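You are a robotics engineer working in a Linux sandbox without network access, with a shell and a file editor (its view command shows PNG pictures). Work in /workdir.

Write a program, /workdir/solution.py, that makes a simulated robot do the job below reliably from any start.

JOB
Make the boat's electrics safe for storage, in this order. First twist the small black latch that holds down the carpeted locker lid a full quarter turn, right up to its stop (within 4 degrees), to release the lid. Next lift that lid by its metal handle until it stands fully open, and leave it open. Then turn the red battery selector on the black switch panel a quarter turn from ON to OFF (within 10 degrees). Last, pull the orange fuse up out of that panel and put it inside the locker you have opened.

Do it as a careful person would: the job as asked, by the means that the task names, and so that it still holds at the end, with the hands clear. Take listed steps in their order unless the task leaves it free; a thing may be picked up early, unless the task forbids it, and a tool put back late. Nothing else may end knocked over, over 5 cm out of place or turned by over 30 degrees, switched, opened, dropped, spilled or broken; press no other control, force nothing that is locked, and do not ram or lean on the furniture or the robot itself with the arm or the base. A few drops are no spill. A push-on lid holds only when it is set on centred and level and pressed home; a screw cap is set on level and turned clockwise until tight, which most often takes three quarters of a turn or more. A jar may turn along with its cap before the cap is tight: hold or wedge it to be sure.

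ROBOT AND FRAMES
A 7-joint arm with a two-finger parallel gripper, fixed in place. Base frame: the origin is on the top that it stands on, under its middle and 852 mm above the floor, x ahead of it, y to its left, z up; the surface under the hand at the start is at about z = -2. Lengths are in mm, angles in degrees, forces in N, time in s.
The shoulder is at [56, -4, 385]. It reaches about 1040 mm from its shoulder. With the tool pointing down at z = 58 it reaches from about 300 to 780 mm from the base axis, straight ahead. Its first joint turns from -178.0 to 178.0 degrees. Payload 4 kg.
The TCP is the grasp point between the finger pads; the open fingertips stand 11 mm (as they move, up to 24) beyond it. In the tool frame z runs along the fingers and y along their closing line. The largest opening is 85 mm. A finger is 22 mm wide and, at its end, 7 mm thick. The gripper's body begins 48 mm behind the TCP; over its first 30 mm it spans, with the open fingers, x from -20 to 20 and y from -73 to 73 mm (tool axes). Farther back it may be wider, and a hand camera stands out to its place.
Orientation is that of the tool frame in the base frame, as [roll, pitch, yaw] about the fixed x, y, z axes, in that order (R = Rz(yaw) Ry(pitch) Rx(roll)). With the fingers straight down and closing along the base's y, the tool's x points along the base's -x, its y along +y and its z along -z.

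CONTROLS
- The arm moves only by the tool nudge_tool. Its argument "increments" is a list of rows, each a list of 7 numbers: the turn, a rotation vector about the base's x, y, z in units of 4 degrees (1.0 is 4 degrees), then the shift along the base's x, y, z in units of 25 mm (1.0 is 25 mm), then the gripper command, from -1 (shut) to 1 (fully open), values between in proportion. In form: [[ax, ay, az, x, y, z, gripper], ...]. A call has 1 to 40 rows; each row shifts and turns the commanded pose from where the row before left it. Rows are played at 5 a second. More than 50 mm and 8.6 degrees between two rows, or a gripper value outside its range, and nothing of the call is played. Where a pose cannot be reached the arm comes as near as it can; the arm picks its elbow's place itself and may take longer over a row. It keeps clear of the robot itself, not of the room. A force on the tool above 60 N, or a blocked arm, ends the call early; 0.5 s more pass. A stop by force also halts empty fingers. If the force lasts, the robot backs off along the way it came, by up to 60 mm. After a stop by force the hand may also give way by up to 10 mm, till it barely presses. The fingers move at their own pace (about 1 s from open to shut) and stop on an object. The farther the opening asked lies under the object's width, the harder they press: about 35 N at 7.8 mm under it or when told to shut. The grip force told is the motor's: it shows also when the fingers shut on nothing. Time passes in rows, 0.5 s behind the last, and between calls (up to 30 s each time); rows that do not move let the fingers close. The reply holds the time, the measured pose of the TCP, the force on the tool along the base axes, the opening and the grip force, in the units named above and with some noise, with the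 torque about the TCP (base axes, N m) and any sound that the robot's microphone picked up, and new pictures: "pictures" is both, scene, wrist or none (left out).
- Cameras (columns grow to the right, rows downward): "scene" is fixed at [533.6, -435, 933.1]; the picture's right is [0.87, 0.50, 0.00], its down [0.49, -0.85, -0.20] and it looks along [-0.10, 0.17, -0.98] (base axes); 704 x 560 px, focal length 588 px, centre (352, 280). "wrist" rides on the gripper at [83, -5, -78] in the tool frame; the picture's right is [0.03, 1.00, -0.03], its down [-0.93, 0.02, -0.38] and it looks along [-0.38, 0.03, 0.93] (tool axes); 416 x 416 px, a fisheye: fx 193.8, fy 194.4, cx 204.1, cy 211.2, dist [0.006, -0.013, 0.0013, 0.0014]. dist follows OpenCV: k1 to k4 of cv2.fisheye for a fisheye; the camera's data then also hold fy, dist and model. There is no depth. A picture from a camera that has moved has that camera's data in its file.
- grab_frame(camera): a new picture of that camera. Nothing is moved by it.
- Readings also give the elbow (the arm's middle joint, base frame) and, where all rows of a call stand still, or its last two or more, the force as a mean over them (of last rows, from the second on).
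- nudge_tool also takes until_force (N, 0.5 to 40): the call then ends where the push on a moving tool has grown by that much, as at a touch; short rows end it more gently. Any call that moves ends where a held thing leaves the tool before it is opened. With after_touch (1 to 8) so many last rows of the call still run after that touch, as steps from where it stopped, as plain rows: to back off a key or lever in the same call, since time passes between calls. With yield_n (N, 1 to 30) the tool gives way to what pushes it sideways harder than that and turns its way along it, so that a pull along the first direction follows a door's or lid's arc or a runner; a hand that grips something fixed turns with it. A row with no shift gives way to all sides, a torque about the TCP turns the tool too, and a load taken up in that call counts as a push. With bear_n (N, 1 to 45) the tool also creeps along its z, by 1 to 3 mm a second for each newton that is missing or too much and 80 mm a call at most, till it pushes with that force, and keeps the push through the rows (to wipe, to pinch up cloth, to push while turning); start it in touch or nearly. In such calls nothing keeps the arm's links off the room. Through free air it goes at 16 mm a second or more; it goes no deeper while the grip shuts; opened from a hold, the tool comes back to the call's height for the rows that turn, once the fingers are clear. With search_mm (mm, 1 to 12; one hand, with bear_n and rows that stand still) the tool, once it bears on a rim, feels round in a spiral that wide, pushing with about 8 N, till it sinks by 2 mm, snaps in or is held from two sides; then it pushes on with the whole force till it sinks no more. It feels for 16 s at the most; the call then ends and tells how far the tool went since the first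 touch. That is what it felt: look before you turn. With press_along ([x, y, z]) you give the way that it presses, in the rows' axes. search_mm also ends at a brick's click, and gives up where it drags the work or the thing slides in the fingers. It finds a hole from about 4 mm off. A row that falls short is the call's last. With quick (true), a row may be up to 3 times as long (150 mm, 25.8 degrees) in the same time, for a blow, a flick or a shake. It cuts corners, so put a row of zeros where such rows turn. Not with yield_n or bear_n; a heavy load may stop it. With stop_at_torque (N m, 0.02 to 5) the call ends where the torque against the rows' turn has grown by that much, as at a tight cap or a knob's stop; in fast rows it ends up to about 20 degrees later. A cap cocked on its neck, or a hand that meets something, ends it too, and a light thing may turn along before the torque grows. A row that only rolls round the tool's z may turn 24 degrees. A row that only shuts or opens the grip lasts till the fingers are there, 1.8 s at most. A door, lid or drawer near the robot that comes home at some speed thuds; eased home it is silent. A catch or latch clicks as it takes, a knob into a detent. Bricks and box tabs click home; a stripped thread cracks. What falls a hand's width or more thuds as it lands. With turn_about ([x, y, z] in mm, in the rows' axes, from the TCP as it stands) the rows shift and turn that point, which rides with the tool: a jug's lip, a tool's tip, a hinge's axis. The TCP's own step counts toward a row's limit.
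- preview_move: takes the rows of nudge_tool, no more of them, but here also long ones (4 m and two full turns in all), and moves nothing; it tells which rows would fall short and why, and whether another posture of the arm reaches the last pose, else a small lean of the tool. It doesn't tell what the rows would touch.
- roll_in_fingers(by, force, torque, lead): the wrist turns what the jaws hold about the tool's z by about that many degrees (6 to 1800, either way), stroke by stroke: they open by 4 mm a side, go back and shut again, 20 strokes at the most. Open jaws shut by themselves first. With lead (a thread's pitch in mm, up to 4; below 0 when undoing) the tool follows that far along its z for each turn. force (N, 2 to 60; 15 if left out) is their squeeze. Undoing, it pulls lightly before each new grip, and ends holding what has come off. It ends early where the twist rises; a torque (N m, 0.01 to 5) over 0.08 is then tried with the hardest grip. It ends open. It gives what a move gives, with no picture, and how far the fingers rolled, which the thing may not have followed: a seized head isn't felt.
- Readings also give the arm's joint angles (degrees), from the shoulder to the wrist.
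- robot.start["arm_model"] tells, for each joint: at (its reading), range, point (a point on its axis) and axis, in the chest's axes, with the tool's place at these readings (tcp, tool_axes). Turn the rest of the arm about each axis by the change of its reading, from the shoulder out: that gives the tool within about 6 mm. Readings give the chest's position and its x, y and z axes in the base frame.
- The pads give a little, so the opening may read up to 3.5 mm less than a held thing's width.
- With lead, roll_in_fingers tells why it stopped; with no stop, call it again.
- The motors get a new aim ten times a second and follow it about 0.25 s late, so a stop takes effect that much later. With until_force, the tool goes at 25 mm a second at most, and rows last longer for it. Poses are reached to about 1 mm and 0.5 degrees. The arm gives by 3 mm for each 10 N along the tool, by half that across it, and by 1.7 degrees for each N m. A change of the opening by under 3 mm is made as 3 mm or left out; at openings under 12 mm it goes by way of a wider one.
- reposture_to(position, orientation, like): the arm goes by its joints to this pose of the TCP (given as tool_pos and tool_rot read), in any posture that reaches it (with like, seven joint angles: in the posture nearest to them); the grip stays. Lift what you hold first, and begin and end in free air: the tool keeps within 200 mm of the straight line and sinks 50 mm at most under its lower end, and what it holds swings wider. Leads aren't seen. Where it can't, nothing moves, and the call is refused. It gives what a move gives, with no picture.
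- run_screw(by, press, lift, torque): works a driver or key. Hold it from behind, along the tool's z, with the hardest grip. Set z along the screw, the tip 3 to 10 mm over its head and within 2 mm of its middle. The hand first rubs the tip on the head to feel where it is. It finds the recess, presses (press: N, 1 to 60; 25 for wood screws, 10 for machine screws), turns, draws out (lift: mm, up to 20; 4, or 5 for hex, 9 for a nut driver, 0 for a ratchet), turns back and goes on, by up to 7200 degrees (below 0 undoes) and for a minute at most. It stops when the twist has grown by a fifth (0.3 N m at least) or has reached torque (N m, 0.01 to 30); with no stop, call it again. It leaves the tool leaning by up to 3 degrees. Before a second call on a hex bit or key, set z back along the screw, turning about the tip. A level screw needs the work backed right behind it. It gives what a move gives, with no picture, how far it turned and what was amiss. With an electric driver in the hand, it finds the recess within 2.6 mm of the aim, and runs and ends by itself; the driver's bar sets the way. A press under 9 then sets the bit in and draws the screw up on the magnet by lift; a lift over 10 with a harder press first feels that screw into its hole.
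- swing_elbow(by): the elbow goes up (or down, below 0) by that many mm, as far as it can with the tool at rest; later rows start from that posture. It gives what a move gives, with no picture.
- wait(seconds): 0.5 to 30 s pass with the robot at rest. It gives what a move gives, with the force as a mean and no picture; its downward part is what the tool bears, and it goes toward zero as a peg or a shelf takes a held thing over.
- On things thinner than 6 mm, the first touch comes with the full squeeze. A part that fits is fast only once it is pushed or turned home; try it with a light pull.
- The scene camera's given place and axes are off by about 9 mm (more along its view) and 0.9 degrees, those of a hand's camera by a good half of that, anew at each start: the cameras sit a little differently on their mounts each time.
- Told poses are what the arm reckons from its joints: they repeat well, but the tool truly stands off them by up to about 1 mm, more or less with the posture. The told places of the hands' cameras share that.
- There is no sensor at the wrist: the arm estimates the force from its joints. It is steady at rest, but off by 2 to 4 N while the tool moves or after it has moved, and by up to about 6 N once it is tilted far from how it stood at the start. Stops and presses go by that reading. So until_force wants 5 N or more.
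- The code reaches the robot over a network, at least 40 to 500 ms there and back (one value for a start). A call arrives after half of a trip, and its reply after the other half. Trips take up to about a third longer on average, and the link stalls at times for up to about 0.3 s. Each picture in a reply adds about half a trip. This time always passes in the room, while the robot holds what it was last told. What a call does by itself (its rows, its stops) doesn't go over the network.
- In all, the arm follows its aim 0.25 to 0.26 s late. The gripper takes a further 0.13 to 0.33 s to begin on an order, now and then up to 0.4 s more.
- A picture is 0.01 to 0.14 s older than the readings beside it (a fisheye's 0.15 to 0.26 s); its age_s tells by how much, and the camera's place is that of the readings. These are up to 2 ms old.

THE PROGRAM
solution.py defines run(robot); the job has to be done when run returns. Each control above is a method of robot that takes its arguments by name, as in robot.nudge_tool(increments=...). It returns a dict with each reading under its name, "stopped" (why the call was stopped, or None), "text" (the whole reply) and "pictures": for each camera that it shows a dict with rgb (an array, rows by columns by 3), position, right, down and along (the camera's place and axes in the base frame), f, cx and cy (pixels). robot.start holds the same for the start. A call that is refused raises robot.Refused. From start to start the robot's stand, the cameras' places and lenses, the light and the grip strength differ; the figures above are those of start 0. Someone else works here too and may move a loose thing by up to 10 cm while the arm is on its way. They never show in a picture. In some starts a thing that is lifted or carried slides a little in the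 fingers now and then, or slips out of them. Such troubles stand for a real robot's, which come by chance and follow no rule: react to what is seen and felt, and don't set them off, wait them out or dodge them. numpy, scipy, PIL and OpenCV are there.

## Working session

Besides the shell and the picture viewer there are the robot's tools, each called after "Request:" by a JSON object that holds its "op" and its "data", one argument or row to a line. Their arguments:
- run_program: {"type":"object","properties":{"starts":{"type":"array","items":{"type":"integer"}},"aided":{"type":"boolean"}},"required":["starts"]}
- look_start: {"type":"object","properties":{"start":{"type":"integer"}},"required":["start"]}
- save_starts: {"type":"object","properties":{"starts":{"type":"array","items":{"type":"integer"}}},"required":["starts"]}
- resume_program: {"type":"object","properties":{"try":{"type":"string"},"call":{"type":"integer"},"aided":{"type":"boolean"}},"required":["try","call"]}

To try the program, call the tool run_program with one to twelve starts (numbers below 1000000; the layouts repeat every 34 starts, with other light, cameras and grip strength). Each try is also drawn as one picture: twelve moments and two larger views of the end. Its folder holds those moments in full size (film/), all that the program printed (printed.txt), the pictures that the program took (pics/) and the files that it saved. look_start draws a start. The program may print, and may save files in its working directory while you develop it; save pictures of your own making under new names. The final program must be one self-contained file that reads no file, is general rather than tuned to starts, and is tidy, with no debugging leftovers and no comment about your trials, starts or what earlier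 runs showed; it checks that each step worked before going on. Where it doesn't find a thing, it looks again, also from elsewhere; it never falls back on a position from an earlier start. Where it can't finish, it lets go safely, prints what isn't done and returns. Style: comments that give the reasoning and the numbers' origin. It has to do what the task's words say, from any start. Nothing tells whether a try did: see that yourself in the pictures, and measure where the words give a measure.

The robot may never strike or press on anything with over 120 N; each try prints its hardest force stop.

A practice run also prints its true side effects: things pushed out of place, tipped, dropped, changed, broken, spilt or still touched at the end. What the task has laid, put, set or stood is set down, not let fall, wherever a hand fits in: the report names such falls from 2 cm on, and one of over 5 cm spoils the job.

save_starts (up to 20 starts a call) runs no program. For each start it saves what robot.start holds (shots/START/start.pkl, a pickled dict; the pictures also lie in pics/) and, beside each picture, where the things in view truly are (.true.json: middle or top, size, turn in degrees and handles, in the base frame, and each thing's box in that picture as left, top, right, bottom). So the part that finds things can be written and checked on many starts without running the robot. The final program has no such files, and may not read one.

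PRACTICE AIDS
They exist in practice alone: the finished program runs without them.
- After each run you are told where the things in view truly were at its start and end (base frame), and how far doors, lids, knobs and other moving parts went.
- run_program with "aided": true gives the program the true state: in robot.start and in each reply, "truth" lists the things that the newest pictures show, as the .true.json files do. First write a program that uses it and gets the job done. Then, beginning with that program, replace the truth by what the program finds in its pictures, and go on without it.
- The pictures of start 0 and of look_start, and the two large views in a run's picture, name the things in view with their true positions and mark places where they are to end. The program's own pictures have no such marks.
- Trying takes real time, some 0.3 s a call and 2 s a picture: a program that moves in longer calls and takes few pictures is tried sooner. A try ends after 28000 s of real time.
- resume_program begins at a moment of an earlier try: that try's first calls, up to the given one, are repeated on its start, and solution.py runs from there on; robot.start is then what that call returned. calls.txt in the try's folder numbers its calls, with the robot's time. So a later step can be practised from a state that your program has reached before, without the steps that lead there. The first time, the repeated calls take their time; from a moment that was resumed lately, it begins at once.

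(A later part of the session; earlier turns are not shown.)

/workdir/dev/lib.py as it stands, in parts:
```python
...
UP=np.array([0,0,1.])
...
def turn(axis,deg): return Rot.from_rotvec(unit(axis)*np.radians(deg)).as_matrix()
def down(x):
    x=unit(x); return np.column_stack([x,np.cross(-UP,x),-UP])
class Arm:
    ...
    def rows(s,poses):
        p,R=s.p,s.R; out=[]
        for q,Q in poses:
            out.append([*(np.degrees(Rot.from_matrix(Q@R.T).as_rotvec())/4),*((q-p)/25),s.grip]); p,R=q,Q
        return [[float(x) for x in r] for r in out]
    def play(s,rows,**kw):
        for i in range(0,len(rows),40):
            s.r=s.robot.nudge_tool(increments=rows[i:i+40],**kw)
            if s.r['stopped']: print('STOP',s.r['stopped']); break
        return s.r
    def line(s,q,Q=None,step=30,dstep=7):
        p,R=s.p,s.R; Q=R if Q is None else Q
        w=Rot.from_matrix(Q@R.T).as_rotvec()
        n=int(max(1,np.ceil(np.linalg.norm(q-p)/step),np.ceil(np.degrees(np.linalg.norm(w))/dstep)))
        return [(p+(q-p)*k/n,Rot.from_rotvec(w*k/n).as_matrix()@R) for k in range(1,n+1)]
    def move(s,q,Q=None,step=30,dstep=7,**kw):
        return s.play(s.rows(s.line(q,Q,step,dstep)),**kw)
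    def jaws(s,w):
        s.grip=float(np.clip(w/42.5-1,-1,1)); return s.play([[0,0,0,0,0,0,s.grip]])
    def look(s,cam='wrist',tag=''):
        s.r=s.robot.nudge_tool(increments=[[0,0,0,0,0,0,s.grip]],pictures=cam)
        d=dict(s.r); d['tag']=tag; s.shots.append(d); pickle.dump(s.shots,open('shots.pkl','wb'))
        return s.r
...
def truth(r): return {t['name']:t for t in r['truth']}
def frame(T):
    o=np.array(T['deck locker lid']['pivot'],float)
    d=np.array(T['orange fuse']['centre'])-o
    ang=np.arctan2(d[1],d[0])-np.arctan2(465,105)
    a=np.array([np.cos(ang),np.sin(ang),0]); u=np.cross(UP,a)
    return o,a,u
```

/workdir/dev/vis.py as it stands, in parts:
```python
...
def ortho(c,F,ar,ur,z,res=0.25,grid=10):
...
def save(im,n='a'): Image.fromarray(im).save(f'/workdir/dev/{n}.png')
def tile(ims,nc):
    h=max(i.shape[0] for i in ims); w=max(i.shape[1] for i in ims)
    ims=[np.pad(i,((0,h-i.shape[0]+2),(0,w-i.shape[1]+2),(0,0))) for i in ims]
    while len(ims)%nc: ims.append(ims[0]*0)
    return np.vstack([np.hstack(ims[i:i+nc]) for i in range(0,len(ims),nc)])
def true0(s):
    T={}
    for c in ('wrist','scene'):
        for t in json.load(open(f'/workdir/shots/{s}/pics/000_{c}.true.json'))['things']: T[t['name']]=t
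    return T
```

Request:
{"op": "run_program", "data": {
  "starts": [0],
  "aided": true
}}

```text
start 0: the program ran to its end; ended at 76 s after 86 calls; force stops 0; side effects: locker lid is still touched; locker lid was not taken as far as it goes; picture: runs/004_start0/film.png
truly, at the start (base frame, mm): locker latch middle [459.0, -363.0, 7.0], turned to 0.0 degrees (shut 0.0, open 90.0); deck locker lid middle [593.0, -393.0, -11.0], turned to -0.0 degrees (shut 0.0, open 100.0); battery switch middle [524.0, -189.0, 18.0], turned to 90.0 degrees (shut 0.0, open 90.0); orange fuse middle [435.0, -59.0, 22.0], turned 132.0 degrees; rivet setter lever middle [221.0, 54.0, 163.0], turned to -0.0 degrees (shut 0.0, open 45.0); stern lamp switch middle [465.0, -85.0, 25.0], turned to -0.0 degrees (shut 0.0, open 36.0); locker lamp switch middle [495.0, -118.0, 25.0], turned to -0.0 degrees (shut 0.0, open 36.0)
truly, at the end (base frame, mm): locker latch middle [459.0, -351.0, 7.0], turned to 90.0 degrees (shut 0.0, open 90.0); deck locker lid middle [627.0, -431.0, 89.0], turned to 60.9 degrees (shut 0.0, open 100.0); battery switch middle [524.0, -189.0, 18.0], turned to 90.0 degrees (shut 0.0, open 90.0); locker lamp switch middle [495.0, -118.0, 25.0], turned to -0.0 degrees (shut 0.0, open 36.0)
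truly, parts that move: locker latch turns from 0 (shut) to 90 (open) degrees: 0 at the start, 0 to 90 on the way, 90 at the end; deck locker lid turns from 0 (shut) to 100 (open) degrees: -0 at the start, -0 to 61 on the way, 60.9 at the end; battery switch turns from 0 (shut) to 90 (open) degrees: 90 at the start, 90 to 90 on the way, 90 at the end; rivet setter lever turns from 0 (shut) to 45 (open) degrees: -0 at the start, -0 to -0 on the way, -0 at the end; stern lamp switch turns from 0 (shut) to 36 (open) degrees: -0 at the start, -0 to -0 on the way, -0 at the end; locker lamp switch turns from 0 (shut) to 36 (open) degrees: -0 at the start, -0 to -0 on the way, -0 at the end
sture reaches the last pose from here; it does with the tool turned by [-11.0, -
80 -10 every row is in reach
80 -15 every row is in reach
80 -20 every row is in reach
80 -25 every row is in reach
80 -30 every row is in reach
90 10 would fall short: row 1 (row 1: joint 4 at its end (1 is at the shoulder); short by 65.0 mm and 14.0 degrees; no clear posture reaches the last pose from here)
90 0 would fall short: row 1 (row 1: joint 4 at its end (1 is at the shoulder); short by 52.0 mm and 5.0 degrees; no clear posture reaches the last pose from here; it does with the tool turned by [-22.0, -
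90 -5 would fall short: row 1 (row 1: joint 4 at its end (1 is at the shoulder); short by 41.0 mm and 2.0 degrees; no clear posture reaches the last pose from here; it does with the tool turned by [-1.0, -3
90 -10 would fall short: row 1 (row 1: joint 4 at its end (1 is at the shoulder); short by 24.0 mm and 0.0 degrees; no clear posture reaches the last pose from here; it does with the tool turned by [-11.0, -
90 -15 every row is in reach
90 -20 every row is in reach
90 -25 every row is in reach
90 -30 every row is in reach
100 10 would fall short: row 1 (row 1: joint 4 at its end (1 is at the shoulder); short by 90.0 mm and 14.0 degrees; no clear posture reaches the last pose from here)
100 0 would fall short: row 1 (row 1: joint 4 at its end (1 is at the shoulder); short by 77.0 mm and 6.0 degrees; no clear posture reaches the last pose from here)
100 -5 would fall short: row 1 (row 1: joint 4 at its end (1 is at the shoulder); short by 67.0 mm and 3.0 degrees; no clear posture reaches the last pose from here; it does with the tool turned by [-22.0, -
100 -10 would fall short: row 1 (row 1: joint 4 at its end (1 is at the shoulder); short by 53.0 mm and 0.0 degrees; no clear posture reaches the last pose from here; it does with the tool turned by [-1.0, -3
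100 -15 would fall short: row 1 (row 1: joint 4 at its end (1 is at the shoulder); short by 32.0 mm and 1.0 degrees; no clear posture reaches the last pose from here; it does with the tool turned by [-11.0, -
100 -20 every row is in reach
100 -25 every row is in reach
100 -30 every row is in reach
58.9
open 74.0 [654.3, -403.0, 181.5] [170.1, -0.2, 41.4] F [-2.2, 0.7, -0.7] T [-0.07, -0.01, 0.11] w 20.3 0.9 J [-39.9, 62.8, -20.0, 47.1, 22.9, 63.4, 64.5] None
shut 75.5 [654.4, -402.4, 182.7] [170.2, -0.1, 41.3] F [-2.2, 1.7, -0.1] T [-0.12, 0.22, -0.08] w 7.9 35.2 J [-39.8, 62.8, -19.9, 46.9, 22.8, 63.7, 64.4] None
```

```bash
cd /workdir && cut -c1-200 runs/004_start0/printed.txt | head -34; python3 - <<'E'
import sys; sys.path.insert(0,'/workdir/dev')
from vis import *
S=pickle.load(open('/workdir/runs/004_start0/shots.pkl','rb'))
print([(i,s['tag']) for i,s in enumerate(S)])
ims=[S[i]['pictures']['wrist']['rgb'] for i in (1,3,5,17)]
save(tile([tile(ims,4),tile([S[18]['pictures']['scene']['rgb'],cv2.resize(S[19]['pictures']['wrist']['rgb'],(560,560))],2)],1))
E
```

```text
down 13.4 [452.9, -356.8, 33.1] [180.0, 0.3, -48.1] F [0.5, 0.3, 0.5] T [-0.03, -0.03, 0.16] w 30.4 0.1 J [-41.0, 58.4, 2.4, 88.1, -3.7, 33.9, -2.8] None
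grip 14.8 [452.7, -356.9, 33.0] [179.9, 0.3, -48.1] F [-1.0, 0.5, 0.4] T [-0.59, -0.44, 0.12] w 5.9 34.5 J [-40.9, 58.4, 2.4, 88.1, -3.7, 33.8, -2.9] None
10 8.3 t 17.0 [452.5, -357.0, 33.0] [-179.6, 0.1, -39.5] F [0.7, -0.8, 1.3] T [0.36, 0.71, -0.5] w 5.9 34.8 J [-42.6, 58.4, 0.0, 88.3, -0.7, 33.4, 3.8] None
30 29.8 t 19.3 [452.5, -356.9, 33.0] [179.9, -0.1, -18.1] F [1.0, -2.7, -0.4] T [0.59, 0.53, -0.74] w 5.9 35.1 J [-45.1, 58.5, -4.5, 88.5, 7.1, 33.1, 18.7] None
50 49.4 t 21.2 [452.4, -357.0, 33.1] [180.0, -0.4, 1.5] F [-1.2, 1.2, 0.5] T [-0.1, -0.81, -0.65] w 5.9 34.3 J [-48.0, 58.9, -9.2, 88.5, 14.0, 33.4, 33.0] None
70 69.4 t 23.2 [452.5, -357.0, 33.1] [179.8, -0.1, 21.6] F [-0.1, 0.0, 0.1] T [0.06, -0.14, -0.66] w 5.9 34.6 J [-50.5, 59.5, -13.7, 88.3, 21.0, 34.5, 47.6] None
80 79.8 t 24.8 [452.5, -357.1, 33.1] [-179.9, -0.2, 32.0] F [-1.8, -0.5, -1.0] T [0.47, -0.5, -0.49] w 5.9 34.5 J [-52.1, 60.0, -16.3, 87.8, 24.3, 35.7, 55.6] None
85 84.3 t 25.8 [452.5, -357.0, 33.1] [179.9, -0.1, 36.5] F [0.5, -3.2, 0.1] T [0.48, -0.24, -0.54] w 5.9 34.3 J [-52.5, 60.2, -17.2, 88.0, 25.9, 35.7, 58.8] None
88 87.4 t 26.8 [452.5, -357.0, 33.1] [179.8, -0.1, 39.6] F [1.7, -3.2, -0.6] T [0.35, 0.0, -0.62] w 5.9 34.9 J [-52.9, 60.2, -17.8, 88.1, 26.9, 35.7, 61.1] None
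91 90.0 t 27.8 [452.5, -357.0, 33.1] [-180.0, -0.1, 42.4] F [0.5, -3.9, 0.7] T [0.56, -0.21, -0.88] w 5.9 34.9 J [-53.2, 60.4, -18.5, 87.9, 27.7, 36.3, 63.3] None
94 90.0 t 28.8 [452.6, -357.0, 33.1] [-180.0, 0.3, 45.4] F [-0.7, -3.6, 2.2] T [0.23, -0.05, -1.18] w 7.2 35.0 J [-53.2, 60.5, -18.9, 87.9, 28.8, 36.6, 65.2] None
97 90.0 t 29.8 [452.5, -357.1, 33.2] [-179.9, 0.5, 48.7] F [1.8, -4.8, 1.2] T [0.1, 0.12, -1.15] w 8.5 34.6 J [-53.5, 60.7, -19.6, 87.7, 29.9, 37.0, 67.7] None
90.0
90.0
at 41.5 [572.5, -311.0, 37.3] [144.9, 0.0, 41.6] F [-0.2, 0.8, -0.5] T [-0.14, 0.15, -0.02] w 24.8 0.1 J [-3.9, 63.7, 30.3, 108.3, 19.7, -19.7, 32.4] None
grip 43.1 [572.0, -310.5, 37.0] [144.9, 0.0, 41.5] F [-0.5, 2.6, -1.1] T [-0.37, 0.35, -0.41] w 7.9 35.2 J [-3.8, 63.7, 30.3, 108.4, 19.5, -19.7, 32.4] None
5 4.9 [ 2.63  2.35 -4.8 ] [-0.05  0.71 -0.56]  46.0 [574.9, -313.6, 52.6] [150.3, 0.1, 41.5] F [0.4, 3.5, -4.8] T [-0.51, 0.5, -0.56] w 7.9 34.7 J [-11.9, 58.1, 21.0, 104.0, 27.6, -7.8, 32.5] None
10 10.0 [ 1.93  2.16 -6.6 ] [ 0.35  0.15 -0.47]  48.0 [578.8, -317.9, 68.6] [155.2, 0.3, 41.5] F [0.0, 2.9, -6.6] T [0.16, 0.34, -0.47] w 7.9 34.6 J [-21.4, 54.6, 8.8, 98.6, 32.3, 5.1, 35.0] None
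15 15.2 [ 1.73  1.94 -6.2 ] [ 0.4   0.26 -0.56]  50.0 [583.7, -323.3, 84.7] [159.9, 0.2, 41.6] F [0.0, 2.6, -6.2] T [0.13, 0.46, -0.56] w 7.9 34.6 J [-30.3, 53.6, -3.2, 92.2, 32.4, 17.8, 40.9] None
20 20.4 [ 3.53  2.61 -5.3 ] [ 0.09  0.69 -0.37]  52.1 [589.2, -329.7, 99.6] [164.9, 0.1, 41.8] F [0.9, 4.3, -5.3] T [-0.39, 0.57, -0.37] w 7.9 34.5 J [-36.4, 54.6, -11.9, 84.6, 29.6, 30.0, 48.1] None
25 25.3 [ 3.82  3.69 -5.8 ] [-0.07  0.69 -0.49]  54.1 [595.7, -336.8, 112.9] [169.9, -0.1, 41.7] F [0.4, 5.3, -5.8] T [-0.51, 0.47, -0.49] w 7.9 34.9 J [-39.6, 56.7, -17.0, 75.9, 26.2, 41.6, 54.3] Non
30 29.6 [ 3.58  1.76 -6.  ] [ 0.36  0.51 -0.35]  55.9 [601.2, -343.2, 124.0] [170.5, -0.4, 41.6] F [1.5, 3.7, -6.0] T [-0.07, 0.62, -0.35] w 7.9 35.0 J [-40.4, 56.9, -18.2, 72.9, 25.2, 44.9, 56.1] Non
35 35.0 [ 3.22  4.36 -4.  ] [ 0.57  0.39 -0.3 ]  57.9 [608.9, -351.5, 136.9] [170.1, -0.2, 41.7] F [-0.5, 5.4, -4.0] T [0.17, 0.67, -0.3] w 7.9 34.8 J [-40.4, 56.9, -18.5, 70.1, 25.0, 47.3, 57.1] None
40 40.3 [ 3.63  5.87 -2.5 ] [ 0.5   0.64 -0.57]  60.0 [616.8, -360.5, 148.7] [169.8, 0.1, 41.5] F [-1.2, 6.8, -2.5] T [-0.05, 0.81, -0.57] w 7.9 34.5 J [-40.3, 57.2, -18.6, 66.8, 24.7, 50.0, 58.0] Non
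45 45.5 [2.3  6.79 0.2 ] [ 0.3   0.28 -0.55]  61.8 [625.6, -370.4, 158.6] [169.9, 0.4, 41.5] F [-2.8, 6.6, 0.2] T [0.04, 0.41, -0.55] w 7.9 35.1 J [-40.1, 58.1, -18.9, 62.5, 24.3, 53.4, 59.4] None
50 50.2 [4.   6.75 1.5 ] [ 0.44  0.89 -0.68]  63.6 [634.2, -379.7, 166.9] [170.0, 0.4, 41.5] F [-1.5, 7.7, 1.5] T [-0.26, 0.96, -0.68] w 7.9 34.9 J [-40.1, 59.3, -19.3, 58.1, 23.9, 56.5, 60.9] None
55 55.5 [3.21 7.05 4.1 ] [ 0.38  0.85 -0.72]  65.6 [644.0, -390.9, 174.9] [169.7, 0.0, 41.7] F [-2.3, 7.4, 4.1] T [-0.28, 0.89, -0.72] w 7.9 34.9 J [-40.2, 60.5, -19.7, 53.7, 23.5, 59.1, 62.7] None
60 60.9 [4.   6.89 5.5 ] [ 0.18  0.65 -0.71]  67.5 [654.5, -402.7, 181.1] [170.1, -0.2, 41.7] F [-1.6, 7.8, 5.5] T [-0.3, 0.6, -0.71] w 7.9 34.8 J [-39.9, 62.8, -20.1, 47.1, 22.9, 63.4, 64.7] None
70 10 would fall short: row 1 (row 1: joint 4 at its end (1 is at the shoulder); short by 19.0 mm and 11.0 degrees; no clear posture reaches the last pose from here; it does with the tool turned by [-
dict_keys(['stopped', 'text', 'would fall short', 'truth', 'pictures'])
70 0 would fall short: row 1 (row 1: joint 4 at its end (1 is at the shoulder); short by 7.0 mm and 2.0 degrees; no clear posture reaches the last pose from here; it does with the tool turned by [-11.
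70 -5 every row is in reach
70 -10 every row is in reach
70 -15 every row is in reach
[(0, 'above'), (1, 'grip'), (2, 'turned'), (3, 'after'), (4, 'pre'), (5, 'grip'), (6, 'th5'), (7, 'th10'), (8, 'th15'), (9, 'th20'), (10, 'th25'), (11, 'th30'), (12, 'th35'), (13, 'th40'), (14, 'th45'), (15, 'th50'), (16, 'th55'), (17, 'th60'), (18, '60'), (19, 'open')]
```

View /workdir/dev/a.png

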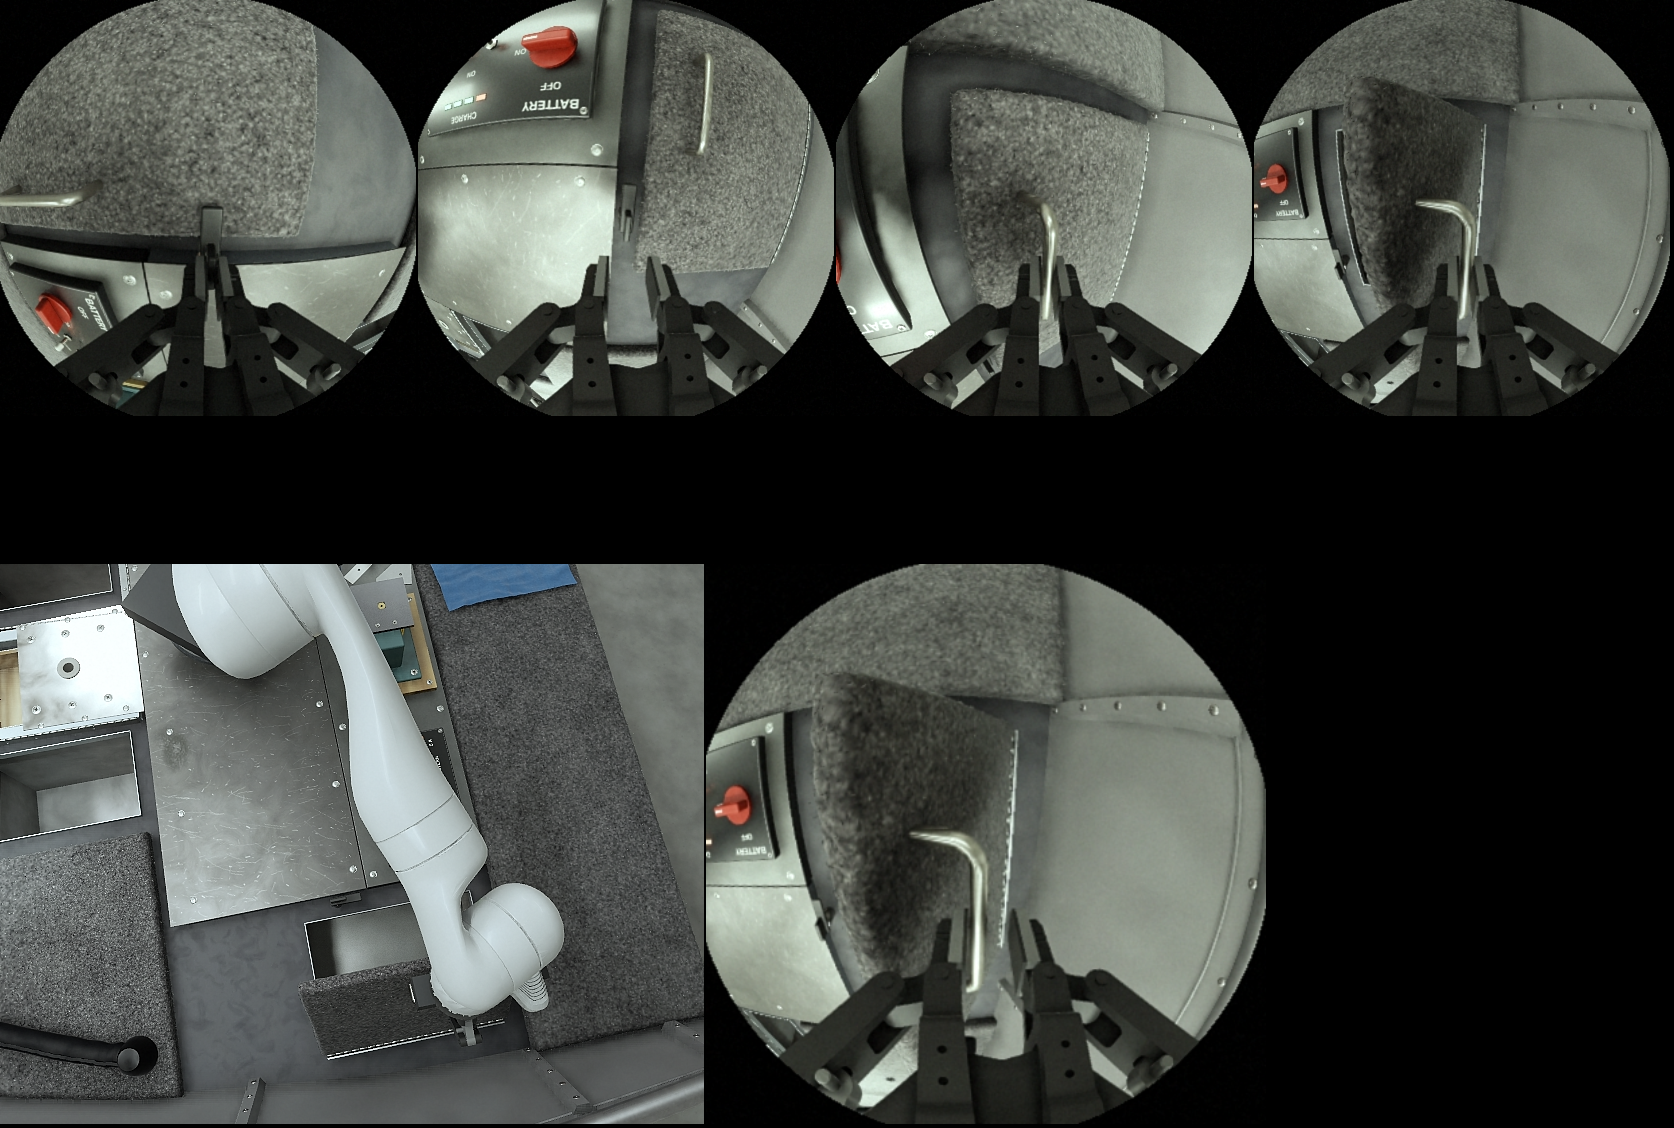

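View /workdir/runs/004_start0/film.png

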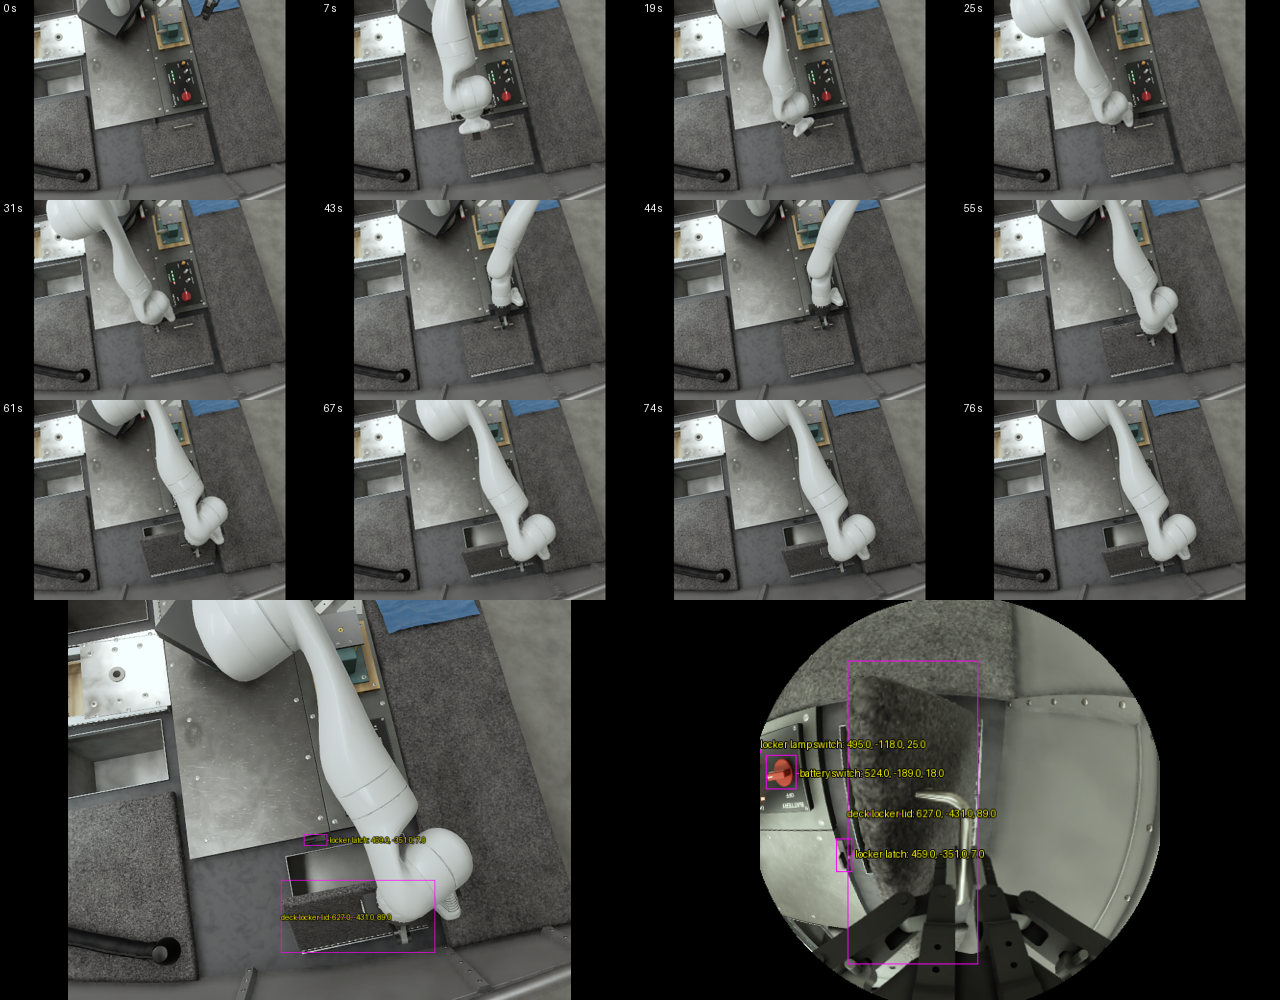

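```bash
cd /workdir && python3 - <<'E'
import re
s=open('dev/lib.py').read()
s=s[:s.index('def frame')]+'''KNOWN={'deck locker lid':('pivot',(0,0,0)),'locker latch':('pivot',(-80,231,2)),'battery switch':('pivot',(85,309,16)),'stern lamp switch':('pivot',(105,426,13)),'locker lamp switch':('pivot',(105,381,13))}
def frame(T):
    P=np.array([T[n][k] for n,(k,v) in KNOWN.items() if n in T],float); M=np.array([v for n,(k,v) in KNOWN.items() if n in T],float)
    p=(P-P.mean(0))@[1,1j,0]; m=(M-M.mean(0))@[1,1j,0]; ang=np.angle((p*m.conj()).sum())
    a=np.array([np.cos(ang),np.sin(ang),0]); u=np.cross(UP,a)
    return P.mean(0)-np.column_stack([a,u,UP])@M.mean(0),a,u
'''
open('dev/lib.py','w').write(s)
import sys; sys.path.insert(0,'/workdir/dev')
from vis import *
L=[]
for s in range(34):
    T=true0(s); o,a,u=frame(T); d=np.array([60,0,385])-o
    L.append((round(float(np.hypot(d@a-40,d@u+62))),s,round(d@a),round(d@u)))
print(sorted(L))
E
cat > dev/e3.py <<'E'
def run(robot):
    A=Arm(robot); A.look('both')
    T=truth(A.r); o,a,u=frame(T); print(o,a)
    def now(n='deck locker lid'):
        t=truth(A.r).get(n); return t and t['now']
    def loc(v): v=np.array(v); return np.round([v@a,v@u,v[2]],1)
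    def pose(th,phi,back=0,side=0):
        h=o+turn(a,th)@(a*40+u*179+UP*32); Q=turn(a,phi)@down(a)
        return h-Q[:,2]*(12+back)+Q[:,1]*side,Q
    def rep(t): A.look('wrist',t); print(t,now(),loc(A.r['contact_force']),loc(A.r['wrist_torque']),A.r['gripper_width'],A.r['joint angles'][3],A.r['tool_rot'])
    A.jaws(14); A.move(*pose(60,-10,5,3),step=5); rep('60')
    for th,phi in ((65,-8),(70,-7),(74,-8),(77,-9),(80,-10),(82,-11),(84,-12),(86,-13),(88,-14),(90,-15)):
        A.move(*pose(th,phi,5,3),step=4); rep(f'{th}')
        if np.linalg.norm(A.r['contact_force'])>15: break
        if th in (70,77,80,84,88):
            A.move(*pose(th,phi,5,-1),step=4); rep('  back')
E
cat dev/lib.py dev/e3.py > solution.py
```

```text
[(774, 30, -144, 690), (776, 6, -155, 689), (780, 32, -143, 696), (784, 21, -161, 696), (788, 13, -148, 703), (789, 24, -140, 706), (792, 3, -173, 701), (792, 31, -222, 686), (810, 5, -146, 726), (810, 15, -138, 728), (813, 12, -248, 699), (814, 33, -237, 704), (815, 22, -233, 706), (817, 16, -159, 731), (817, 25, -162, 730), (821, 4, -250, 706), (824, 14, -234, 715), (826, 19, -210, 725), (828, 20, -250, 714), (829, 29, -243, 718), (830, 7, -265, 710), (830, 28, -218, 727), (831, 10, -138, 749), (832, 23, -233, 724), (833, 1, -220, 730), (834, 11, -227, 728), (839, 0, -136, 759), (839, 2, -141, 757), (848, 18, -243, 738), (856, 17, -243, 746), (860, 8, -231, 755), (861, 26, -252, 748), (864, 27, -255, 750), (871, 9, -257, 757)]
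```

Request:
{"op": "resume_program", "data": {
  "try": "004_start0",
  "call": 86,
  "aided": true
}}

```text
start 0: the program ran to its end; ended at 101 s after 24 calls; force stops 0; side effects: locker lid is still touched; locker lid was not taken as far as it goes; picture: runs/005_start0/film.png
truly, at the start (base frame, mm): locker latch middle [459.0, -363.0, 7.0], turned to 0.0 degrees (shut 0.0, open 90.0); deck locker lid middle [593.0, -393.0, -11.0], turned to -0.0 degrees (shut 0.0, open 100.0); battery switch middle [524.0, -189.0, 18.0], turned to 90.0 degrees (shut 0.0, open 90.0); orange fuse middle [435.0, -59.0, 22.0], turned 132.0 degrees; rivet setter lever middle [221.0, 54.0, 163.0], turned to -0.0 degrees (shut 0.0, open 45.0); stern lamp switch middle [465.0, -85.0, 25.0], turned to -0.0 degrees (shut 0.0, open 36.0); locker lamp switch middle [495.0, -118.0, 25.0], turned to -0.0 degrees (shut 0.0, open 36.0)
truly, at the end (base frame, mm): locker latch middle [459.0, -351.0, 7.0], turned to 90.0 degrees (shut 0.0, open 90.0); deck locker lid middle [648.0, -455.0, 103.0], turned to 79.1 degrees (shut 0.0, open 100.0); battery switch middle [524.0, -189.0, 18.0], turned to 90.0 degrees (shut 0.0, open 90.0); lidded deck locker top [594.0, -395.0, -172.0], turned 132.0 degrees
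truly, parts that move: locker latch turns from 0 (shut) to 90 (open) degrees: 0 at the start, 0 to 90 on the way, 90 at the end; deck locker lid turns from 0 (shut) to 100 (open) degrees: -0 at the start, -0 to 79.1 on the way, 79.1 at the end; battery switch turns from 0 (shut) to 90 (open) degrees: 90 at the start, 90 to 90 on the way, 90 at the end; rivet setter lever turns from 0 (shut) to 45 (open) degrees: -0 at the start, -0 to -0 on the way, -0 at the end; stern lamp switch turns from 0 (shut) to 36 (open) degrees: -0 at the start, -0 to -0 on the way, -0 at the end; locker lamp switch turns from 0 (shut) to 36 (open) degrees: -0 at the start, -0 to -0 on the way, -0 at the end
[ 666.22270361 -476.14730197   -4.        ] [0.74633741 0.66556778 0.        ]
60 60.2 [-0.3  4.7  2.8] [-0.1 -0.1  0.1] 14.8 48.5 [169.4, -0.8, 43.0]
65 65.1 [ 1.3  2.6 -2.1] [ 0.   0.2 -0. ] 14.8 34.6 [172.3, -0.3, 41.6]
70 70.7 [-0.3  0.5 -1.1] [ 0.2  0.3 -0. ] 14.4 21.7 [172.7, 0.2, 41.7]
  back 69.0 [-2.  -1.  -0.3] [ 0.5 -0.1  0.2] 14.4 25.3 [172.8, 0.2, 41.7]
74 74.1 [1.2 1.6 0.2] [ 0.2  0.1 -0. ] 14.4 13.9 [172.3, -0.2, 41.6]
77 77.5 [-0.7  2.1 -0.5] [ 0.1  0.  -0. ] 14.4 8.9 [171.0, 0.0, 42.0]
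  back 76.1 [-0.5 -0.5 -2.4] [ 0.2  0.  -0.1] 14.4 15.0 [170.9, 0.0, 41.5]
80 78.8 [0.6 4.6 0. ] [ 0.4  0.2 -0.2] 14.8 1.0 [170.7, -0.4, 41.7]
  back 78.7 [-0.1  6.   0.8] [ 0.6 -0.1 -0. ] 14.8 6.3 [170.5, -0.2, 41.7]
82 78.9 [ 1.1 10.1  3.3] [ 1.5 -0.3 -0.3] 15.7 1.4 [170.5, -0.2, 41.8]
84 79.1 [ 0.8 17.3  7.4] [ 2.9 -0.5 -0.2] 16.4 0.9 [170.3, -0.5, 41.6]
```

```bash
cd /workdir && python3 - <<'E'
import sys; sys.path.insert(0,'/workdir/dev')
from vis import *
S=pickle.load(open('/workdir/runs/005_start0/shots.pkl','rb'))
for s in S:
    for t in s['truth']:
        if 'lidded' in t['name']: print(s['tag'],t)
S3=pickle.load(open('/workdir/runs/003_start0/shots.pkl','rb')); F=frame(true0(0))
ims=[cv2.resize(S[i]['pictures']['wrist']['rgb'],None,fx=1.7,fy=1.7,interpolation=cv2.INTER_CUBIC) for i in (6,11)]
d=pickle.load(open('/workdir/shots/20/start.pkl','rb'))
save(tile([tile(ims,2),tile([ortho(S[0]['pictures']['scene'],F,(-170,190),(-160,280),-18,0.7,20),ortho(S3[5]['pictures']['wrist'],F,(-20,140),(140,240),32,0.32),ortho(S3[6]['pictures']['wrist'],F,(-160,160),(-40,260),3,0.62,20)],3)],1)[:1230,:1760])
E
```

```text
(no output)
```

View /workdir/dev/a.png

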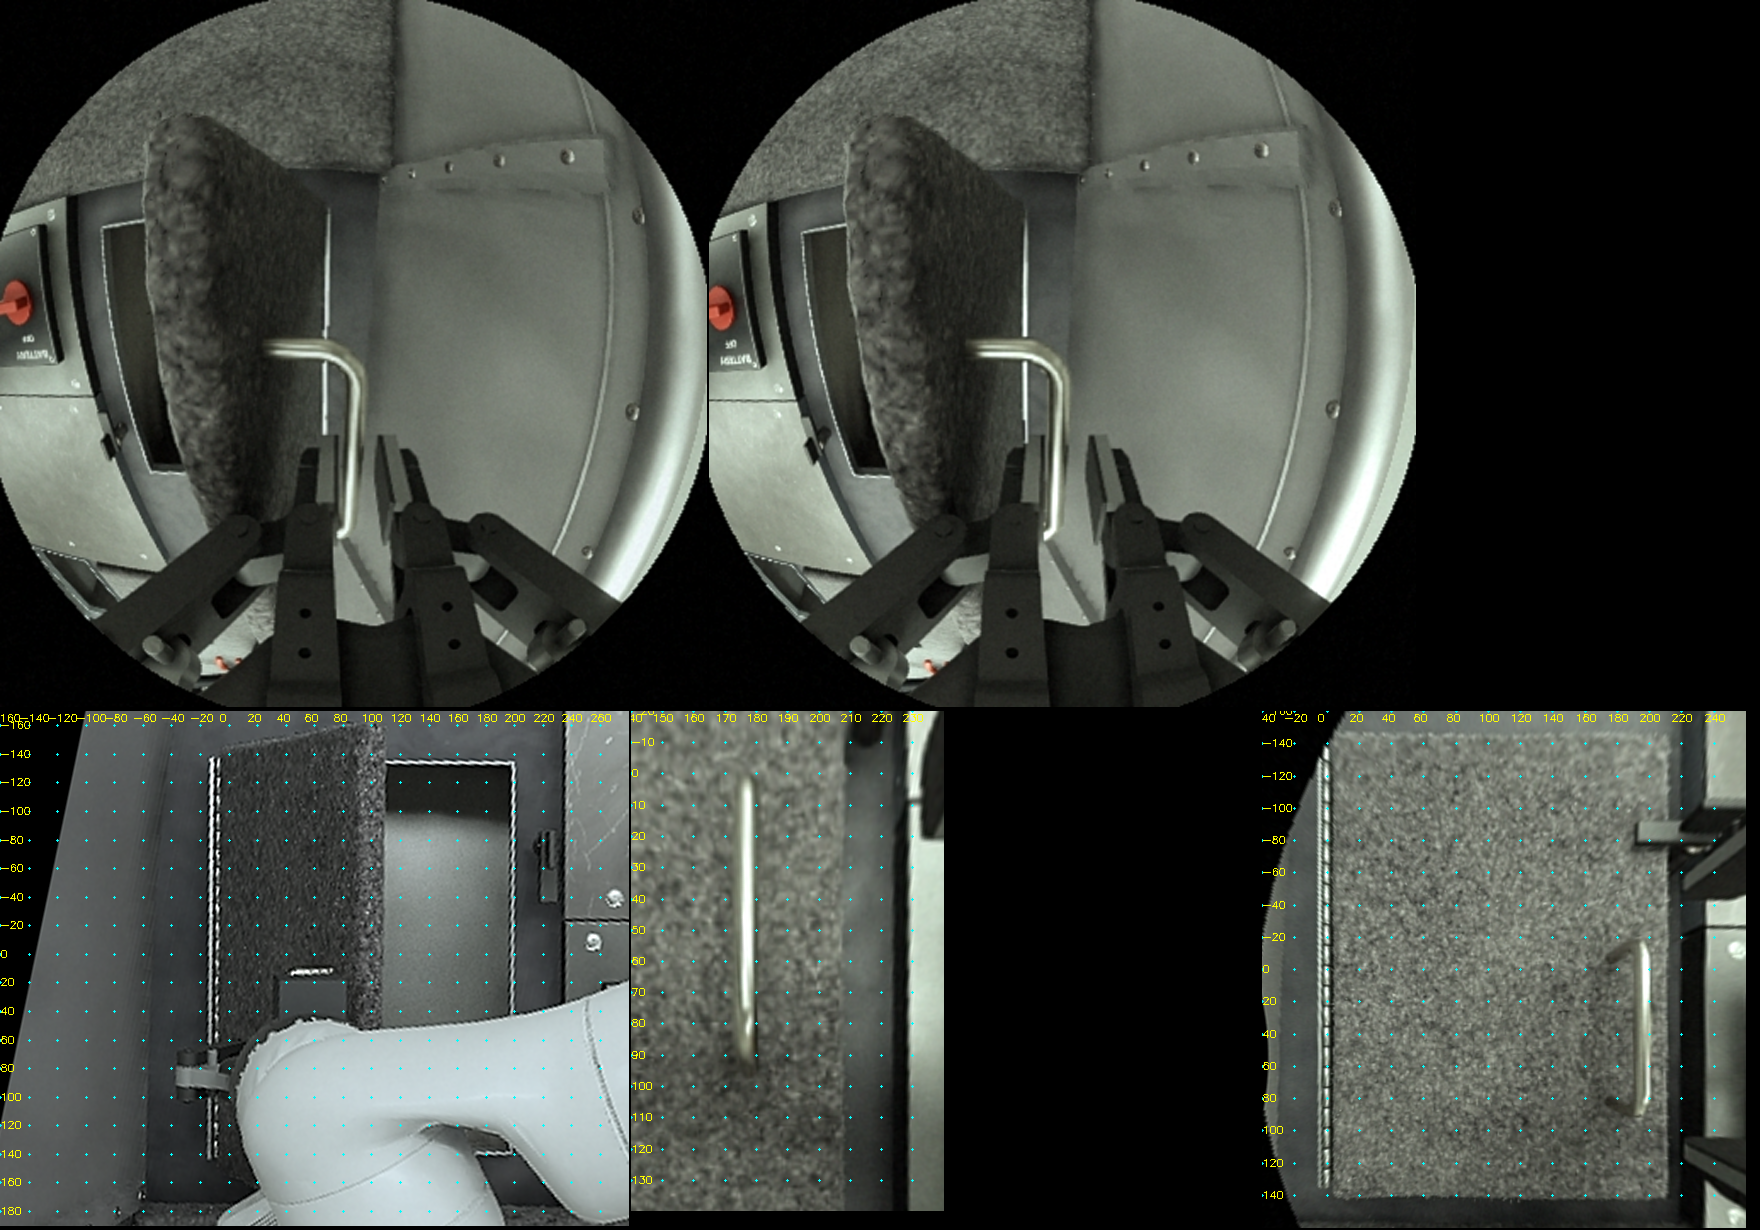

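```bash
cd /workdir && cat > dev/e4.py <<'E'
def run(robot):
    A=Arm(robot)
    T=truth(robot.start); o,a,u=frame(T)
    W=lambda x,y,z:o+a*x+u*y+UP*z
    def loc(v): v=np.array(v); return np.round([v@a,v@u,v[2]],1)
    def probe(tag,q,R):
        A.r=robot.nudge_tool(increments=A.rows(A.line(q,R,0.6))[:40],until_force=5)
        print(tag,loc(A.p-o),'F',loc(A.r['contact_force']),'w',A.r['gripper_width'],bool(A.r['stopped']),A.r['tool_rot'])
    q=W(40,200,200); R=down(a)
    az=np.degrees(np.arctan2(q[1],q[0]-60))
    A.r=robot.reposture_to(position=q.tolist(),orientation=Rot.from_matrix(R).as_euler('xyz',degrees=True).tolist(),like=[az,35,0,90,0,55,70])
    A.jaws(14)
    A.move(W(40,179,70),R); probe('bar top',W(40,174+5-10+10,50),R)
    A.move(W(40,179,70),R); A.move(W(40,189.5,70),R); probe('bar top',W(40,189.5,50),R); print(A.r['text'])
    A.move(W(40,189.5,75),R);A.move(W(40,130,75),R);A.move(W(40,130,38),R); probe('lid top',W(40,130,18),R)
    for s in (24,21,18,15,12,9,7,5,3):
        A.move(W(40,146,32+24.5-s),R); probe(f's {s}',W(40,168,32+24.5-s),R)
        A.move(A.p-u*6,R)
    A.move(W(40,130,75),R); A.jaws(0)
    for y in (204,212,216,220,222,224,228,232,234,236,255):
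        A.move(W(-20,y,36),R); A.move(W(-20,y,30),R); probe(f'y {y}',W(-20,y,6),R)
        if not A.r['stopped']: probe(f'y {y}',W(-20,y,-6),R)
        A.move(W(-20,y,36),R)
    A.move(W(-20,255,80),R)
    for tag,x,y,z in (('panel',135,345,45),('knob',85,309,72),('fuse',105,465,70),('fin',-80,229,60),('tongue',-80,200,42)):
        A.move(W(x,y,85),R);A.move(W(x,y,z),R); probe(tag,W(x,y,z-20),R); A.move(W(x,y,85),R)
E
cat dev/lib.py dev/e4.py > solution.py
```

```text
(no output)
```

Request:
{"op": "run_program", "data": {
  "starts": [9],
  "aided": true
}}

```text
start 9: the program ran to its end; ended at 233 s after 105 calls; force stops 0; side effects: locker lid was not taken as far as it goes; picture: runs/006_start9/film.png
truly, at the start (base frame, mm): locker latch middle [355.0, 479.0, 14.0], turned to 0.0 degrees (shut 0.0, open 90.0); deck locker lid middle [389.0, 613.0, -4.0], turned to -0.0 degrees (shut 0.0, open 100.0); battery switch middle [182.0, 550.0, 25.0], turned to 90.0 degrees (shut 0.0, open 90.0); orange fuse middle [50.0, 464.0, 29.0], turned -140.0 degrees; locker lamp switch middle [111.0, 523.0, 32.0], turned to -0.0 degrees (shut 0.0, open 36.0); stern lamp switch middle [77.0, 494.0, 32.0], turned to -0.0 degrees (shut 0.0, open 36.0); rivet setter lever middle [-69.0, 254.0, 170.0], turned to -0.0 degrees (shut 0.0, open 45.0)
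truly, at the end (base frame, mm): locker latch middle [355.0, 479.0, 14.0], turned to 0.0 degrees (shut 0.0, open 90.0); deck locker lid middle [389.0, 613.0, -4.0], turned to -0.0 degrees (shut 0.0, open 100.0); battery switch middle [182.0, 550.0, 25.0], turned to 90.0 degrees (shut 0.0, open 90.0); orange fuse middle [50.0, 465.0, 29.0], turned -140.0 degrees; locker lamp switch middle [111.0, 523.0, 32.0], turned to -0.0 degrees (shut 0.0, open 36.0); stern lamp switch middle [77.0, 494.0, 32.0], turned to -0.0 degrees (shut 0.0, open 36.0)
truly, parts that move: locker latch turns from 0 (shut) to 90 (open) degrees: 0 at the start, 0 to 0 on the way, 0 at the end; deck locker lid turns from 0 (shut) to 100 (open) degrees: -0 at the start, -0 to -0 on the way, -0 at the end; battery switch turns from 0 (shut) to 90 (open) degrees: 90 at the start, 90 to 90 on the way, 90 at the end; locker lamp switch turns from 0 (shut) to 36 (open) degrees: -0 at the start, -0 to -0 on the way, -0 at the end; stern lamp switch turns from 0 (shut) to 36 (open) degrees: -0 at the start, -0 to -0 on the way, -0 at the end; rivet setter lever turns from 0 (shut) to 45 (open) degrees: -0 at the start, -0 to -0 on the way, -0 at the end
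he tool's z of: [270.0, -140.0]
chest position: [0.0, -0.1, 384.9]
chest axes: [[1.0, 0.0, 0.0], [0.0, 1.0, 0.0], [0.0, 0.0, 1.0]]
stopped in row 22: the force on the tool changed by as much as was asked; the commanded pose now lies on the row's line, as far along as the tool got
lid top [ 40.2 129.8  27. ] F [-0.6  0.4  1.4] w 14.0 True [180.0, -0.1, 129.9]
s 24 [ 39.  154.6  32.9] F [-1.  -2.1 -1.2] w 14.0 True [179.8, -0.2, 130.3]
s 21 [ 40.2 154.7  36. ] F [-1.  -1.5 -2.9] w 14.0 True [179.8, -0.2, 130.3]
s 18 [ 40.3 154.9  38.6] F [-0.7 -2.5 -3.4] w 13.6 True [-179.9, 0.0, 130.2]
s 15 [ 40.8 155.8  43. ] F [-0.8 -3.6 -1.1] w 13.6 True [179.6, -0.2, 130.2]
s 12 [ 40.  155.4  44.4] F [-0.3 -3.4 -2.1] w 13.6 True [179.9, 0.0, 130.2]
s 9 [ 40.1 163.8  48.6] F [ 0.9 -3.5 -2.4] w 14.8 True [179.3, -0.1, 130.1]
s 7 [ 40.  167.1  49.5] F [-0.2 -3.9 -2.4] w 15.2 False [179.6, 0.2, 130.0]
s 5 [ 40.4 165.1  54. ] F [ 0.3 -3.2 -1.5] w 14.4 True [179.9, 0.0, 129.9]
s 3 [ 39.4 162.7  53.6] F [-0.8 -2.1 -1.8] w 14.4 True [179.8, -0.1, 129.8]
STOP stopped in row 4: the arm was blocked (hand on something outside); the commanded pose is now the measured one
STOP stopped in row 2: the arm was blocked (hand on something outside); the commanded pose is now the measured one
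y 204 [ -2.3 172.9  57. ] F [ 0.5 -1.2 -1.7] w 0.0 True [175.0, -2.2, 130.2]
y 212 [-19.7 211.9  26.9] F [ 1.  -2.7 -0.1] w 0.0 True [-180.0, 0.3, 130.1]
y 216 [-20.1 216.5  26.6] F [-1.4 -0.4  1.5] w 0.0 True [-180.0, 0.2, 130.1]
y 220 [-20.5 220.1  26.6] F [-0.6 -0.3  1.3] w 0.0 True [179.8, 0.1, 130.0]
y 222 [-20.5 221.8  26.2] F [-0.2 -0.4  0.1] w 0.0 True [-179.8, -0.1, 130.0]
y 224 [-19.9 224.2  20.9] F [-1.  -0.1 -0.3] w 0.0 True [179.8, 0.1, 130.0]
y 228 [-20.  227.9  20.3] F [ 1.1 -1.7 -2.5] w 0.0 True [179.8, 0.1, 130.0]
y 232 [-19.2 231.7   6.9] F [-0.1 -3.3 -0.4] w 0.0 True [179.8, 0.1, 130.1]
y 234 [-20.  233.9  14.6] F [ 0.2 -1.1 -0.7] w 0.0 True [179.8, 0.1, 130.0]
y 236 [-20.3 236.5  14.9] F [ 0.5  0.3 -0.8] w 0.0 True [-180.0, 0.2, 130.0]
y 255 [-20.  254.9  20.7] F [-1.  -0.4 -1. ] w 0.0 True [-180.0, 0.4, 130.1]
panel [134.9 345.5  36.5] F [ 0.3 -1.5 -0.7] w 0.0 True [179.9, 0.1, 130.1]
knob [ 85.4 308.6  63.6] F [-0.6 -0.   0. ] w 0.0 True [179.9, 0.1, 130.2]
fuse [105.6 465.5  62.8] F [-1.2 -0.6 -0.5] w 0.0 True [-179.8, 0.3, 129.6]
fin [-79.  228.8  50.7] F [-0.2 -0.4 -0.9] w 0.0 True [179.9, 0.3, 130.0]
tongue [-79.7 199.6  32.5] F [ 0.5 -1.2 -0.6] w 0.0 True [179.9, -0.1, 130.0]
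```

```bash
cd /workdir && cat > dev/e5.py <<'E'
def tip_reach(w): return 11+57.5*(np.sqrt(1-((w/2-5.5)/57.5)**2)-0.765)
class Arm2(Arm):
    def path(s,poses,fresh=False,**kw):
        p,R=(s.p,s.R) if fresh else s.cmd; rows=[]
        for q,Q,w in poses:
            s.grip=float(np.clip(w/42.5-1,-1,1))
            rows.append([float(x) for x in [*(np.degrees(Rot.from_matrix(Q@R.T).as_rotvec())/4),*((q-p)/25),s.grip]]); p,R=q,Q
        s.cmd=(p,R); s.play(rows,**kw)
        if s.r['stopped']: s.cmd=(s.p,s.R)
def run(robot):
    A=Arm2(robot)
    T=truth(robot.start); o,a,u=frame(T)
    W=lambda x,y,z:o+a*x+u*y+UP*z
    def now(n='deck locker lid'):
        t=truth(A.r).get(n); return t and t['now']
    def loc(v): v=np.array(v); return np.round([v@a,v@u,v[2]],1)
    def rep(t,n='deck locker lid',cam='wrist'): A.look(cam,t); print(t,now(n),loc(A.r['contact_force']),loc(A.r['wrist_torque']),A.r['gripper_width'],np.round(A.r['joint angles']))
    q=W(-80,231,200); R=down(-u)
    az=np.degrees(np.arctan2(q[1],q[0]-60))
    A.r=robot.reposture_to(position=q.tolist(),orientation=Rot.from_matrix(R).as_euler('xyz',degrees=True).tolist(),like=[az,35,0,90,0,55,0])
    def twist(p,name):
        A.jaws(30); A.move(p+UP*30,R); A.move(p,R,step=8,until_force=8); A.jaws(0); rep('grip',name)
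        A.path([(p,turn(UP,k)@R,0) for k in np.arange(4,81,4)],True); rep('80',name)
        A.path([(p,turn(UP,k)@R,0) for k in np.arange(82,96,2)]); rep('94',name)
        A.jaws(25); A.move(p+UP*50,down(a)); rep('after',name)
    twist(W(-80,231,37),'locker latch')
    def hook(th,rho,s,w,gap=0):
        h=o+turn(a,th)@(a*40+u*179+UP*32); Q=turn(a,th-rho)@down(a)
        return h-Q[:,1]*(4+13+w/2+gap)-Q[:,2]*(tip_reach(w)-s),Q,w
    def seg(k0,k1,n): return [hook(*(np.array(k0)+(np.array(k1)-k0)*i/n)) for i in range(1,n+1)]
    def reach(p,Q,w): return np.linalg.norm(p-Q[:,2]*309.5-[60,0,385])
    A.jaws(41); p,Q,w=hook(0,25,19,41,2); A.move(p-Q[:,2]*60,Q); rep('pre')
    A.move(p-Q[:,2]*30,Q); A.path(seg((0,25,-11,41,2),(0,25,19,41,2),8),True,until_force=8); rep('in')
    K=[(0,25,19,41,2),(0,25,19,41,-1),(2,27,19,41,-1),(5,31,19,41,-1),(6,33,19,50,-1),(20,50,20,50,-.5),(45,65,20,50,0),(65,80,18,50,0)]
    N=[2,3,4,3,8,10,8]
    for k0,k1,n in zip(K,K[1:],N): A.path(seg(k0,k1,n)); rep(str(k1))
    k0=K[-1]
    for th in np.arange(70,101,2.5):
        rho=max(min(th+15,90),th)
        w=50 if th<75 else 38; s=np.interp(th,[65,85],[18,11])
        while reach(*hook(th,rho,s,w))>726: rho+=0.5
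        if rho>108: break
        k1=(th,rho,s,w,0); A.path(seg(k0,k1,4)); rep(str(np.round(k1,1))); k0=k1
        if np.linalg.norm(A.r['contact_force'])>12: break
    rep('end',cam='both')
E
cat dev/lib.py dev/e5.py > solution.py
```

```text
(no output)
```

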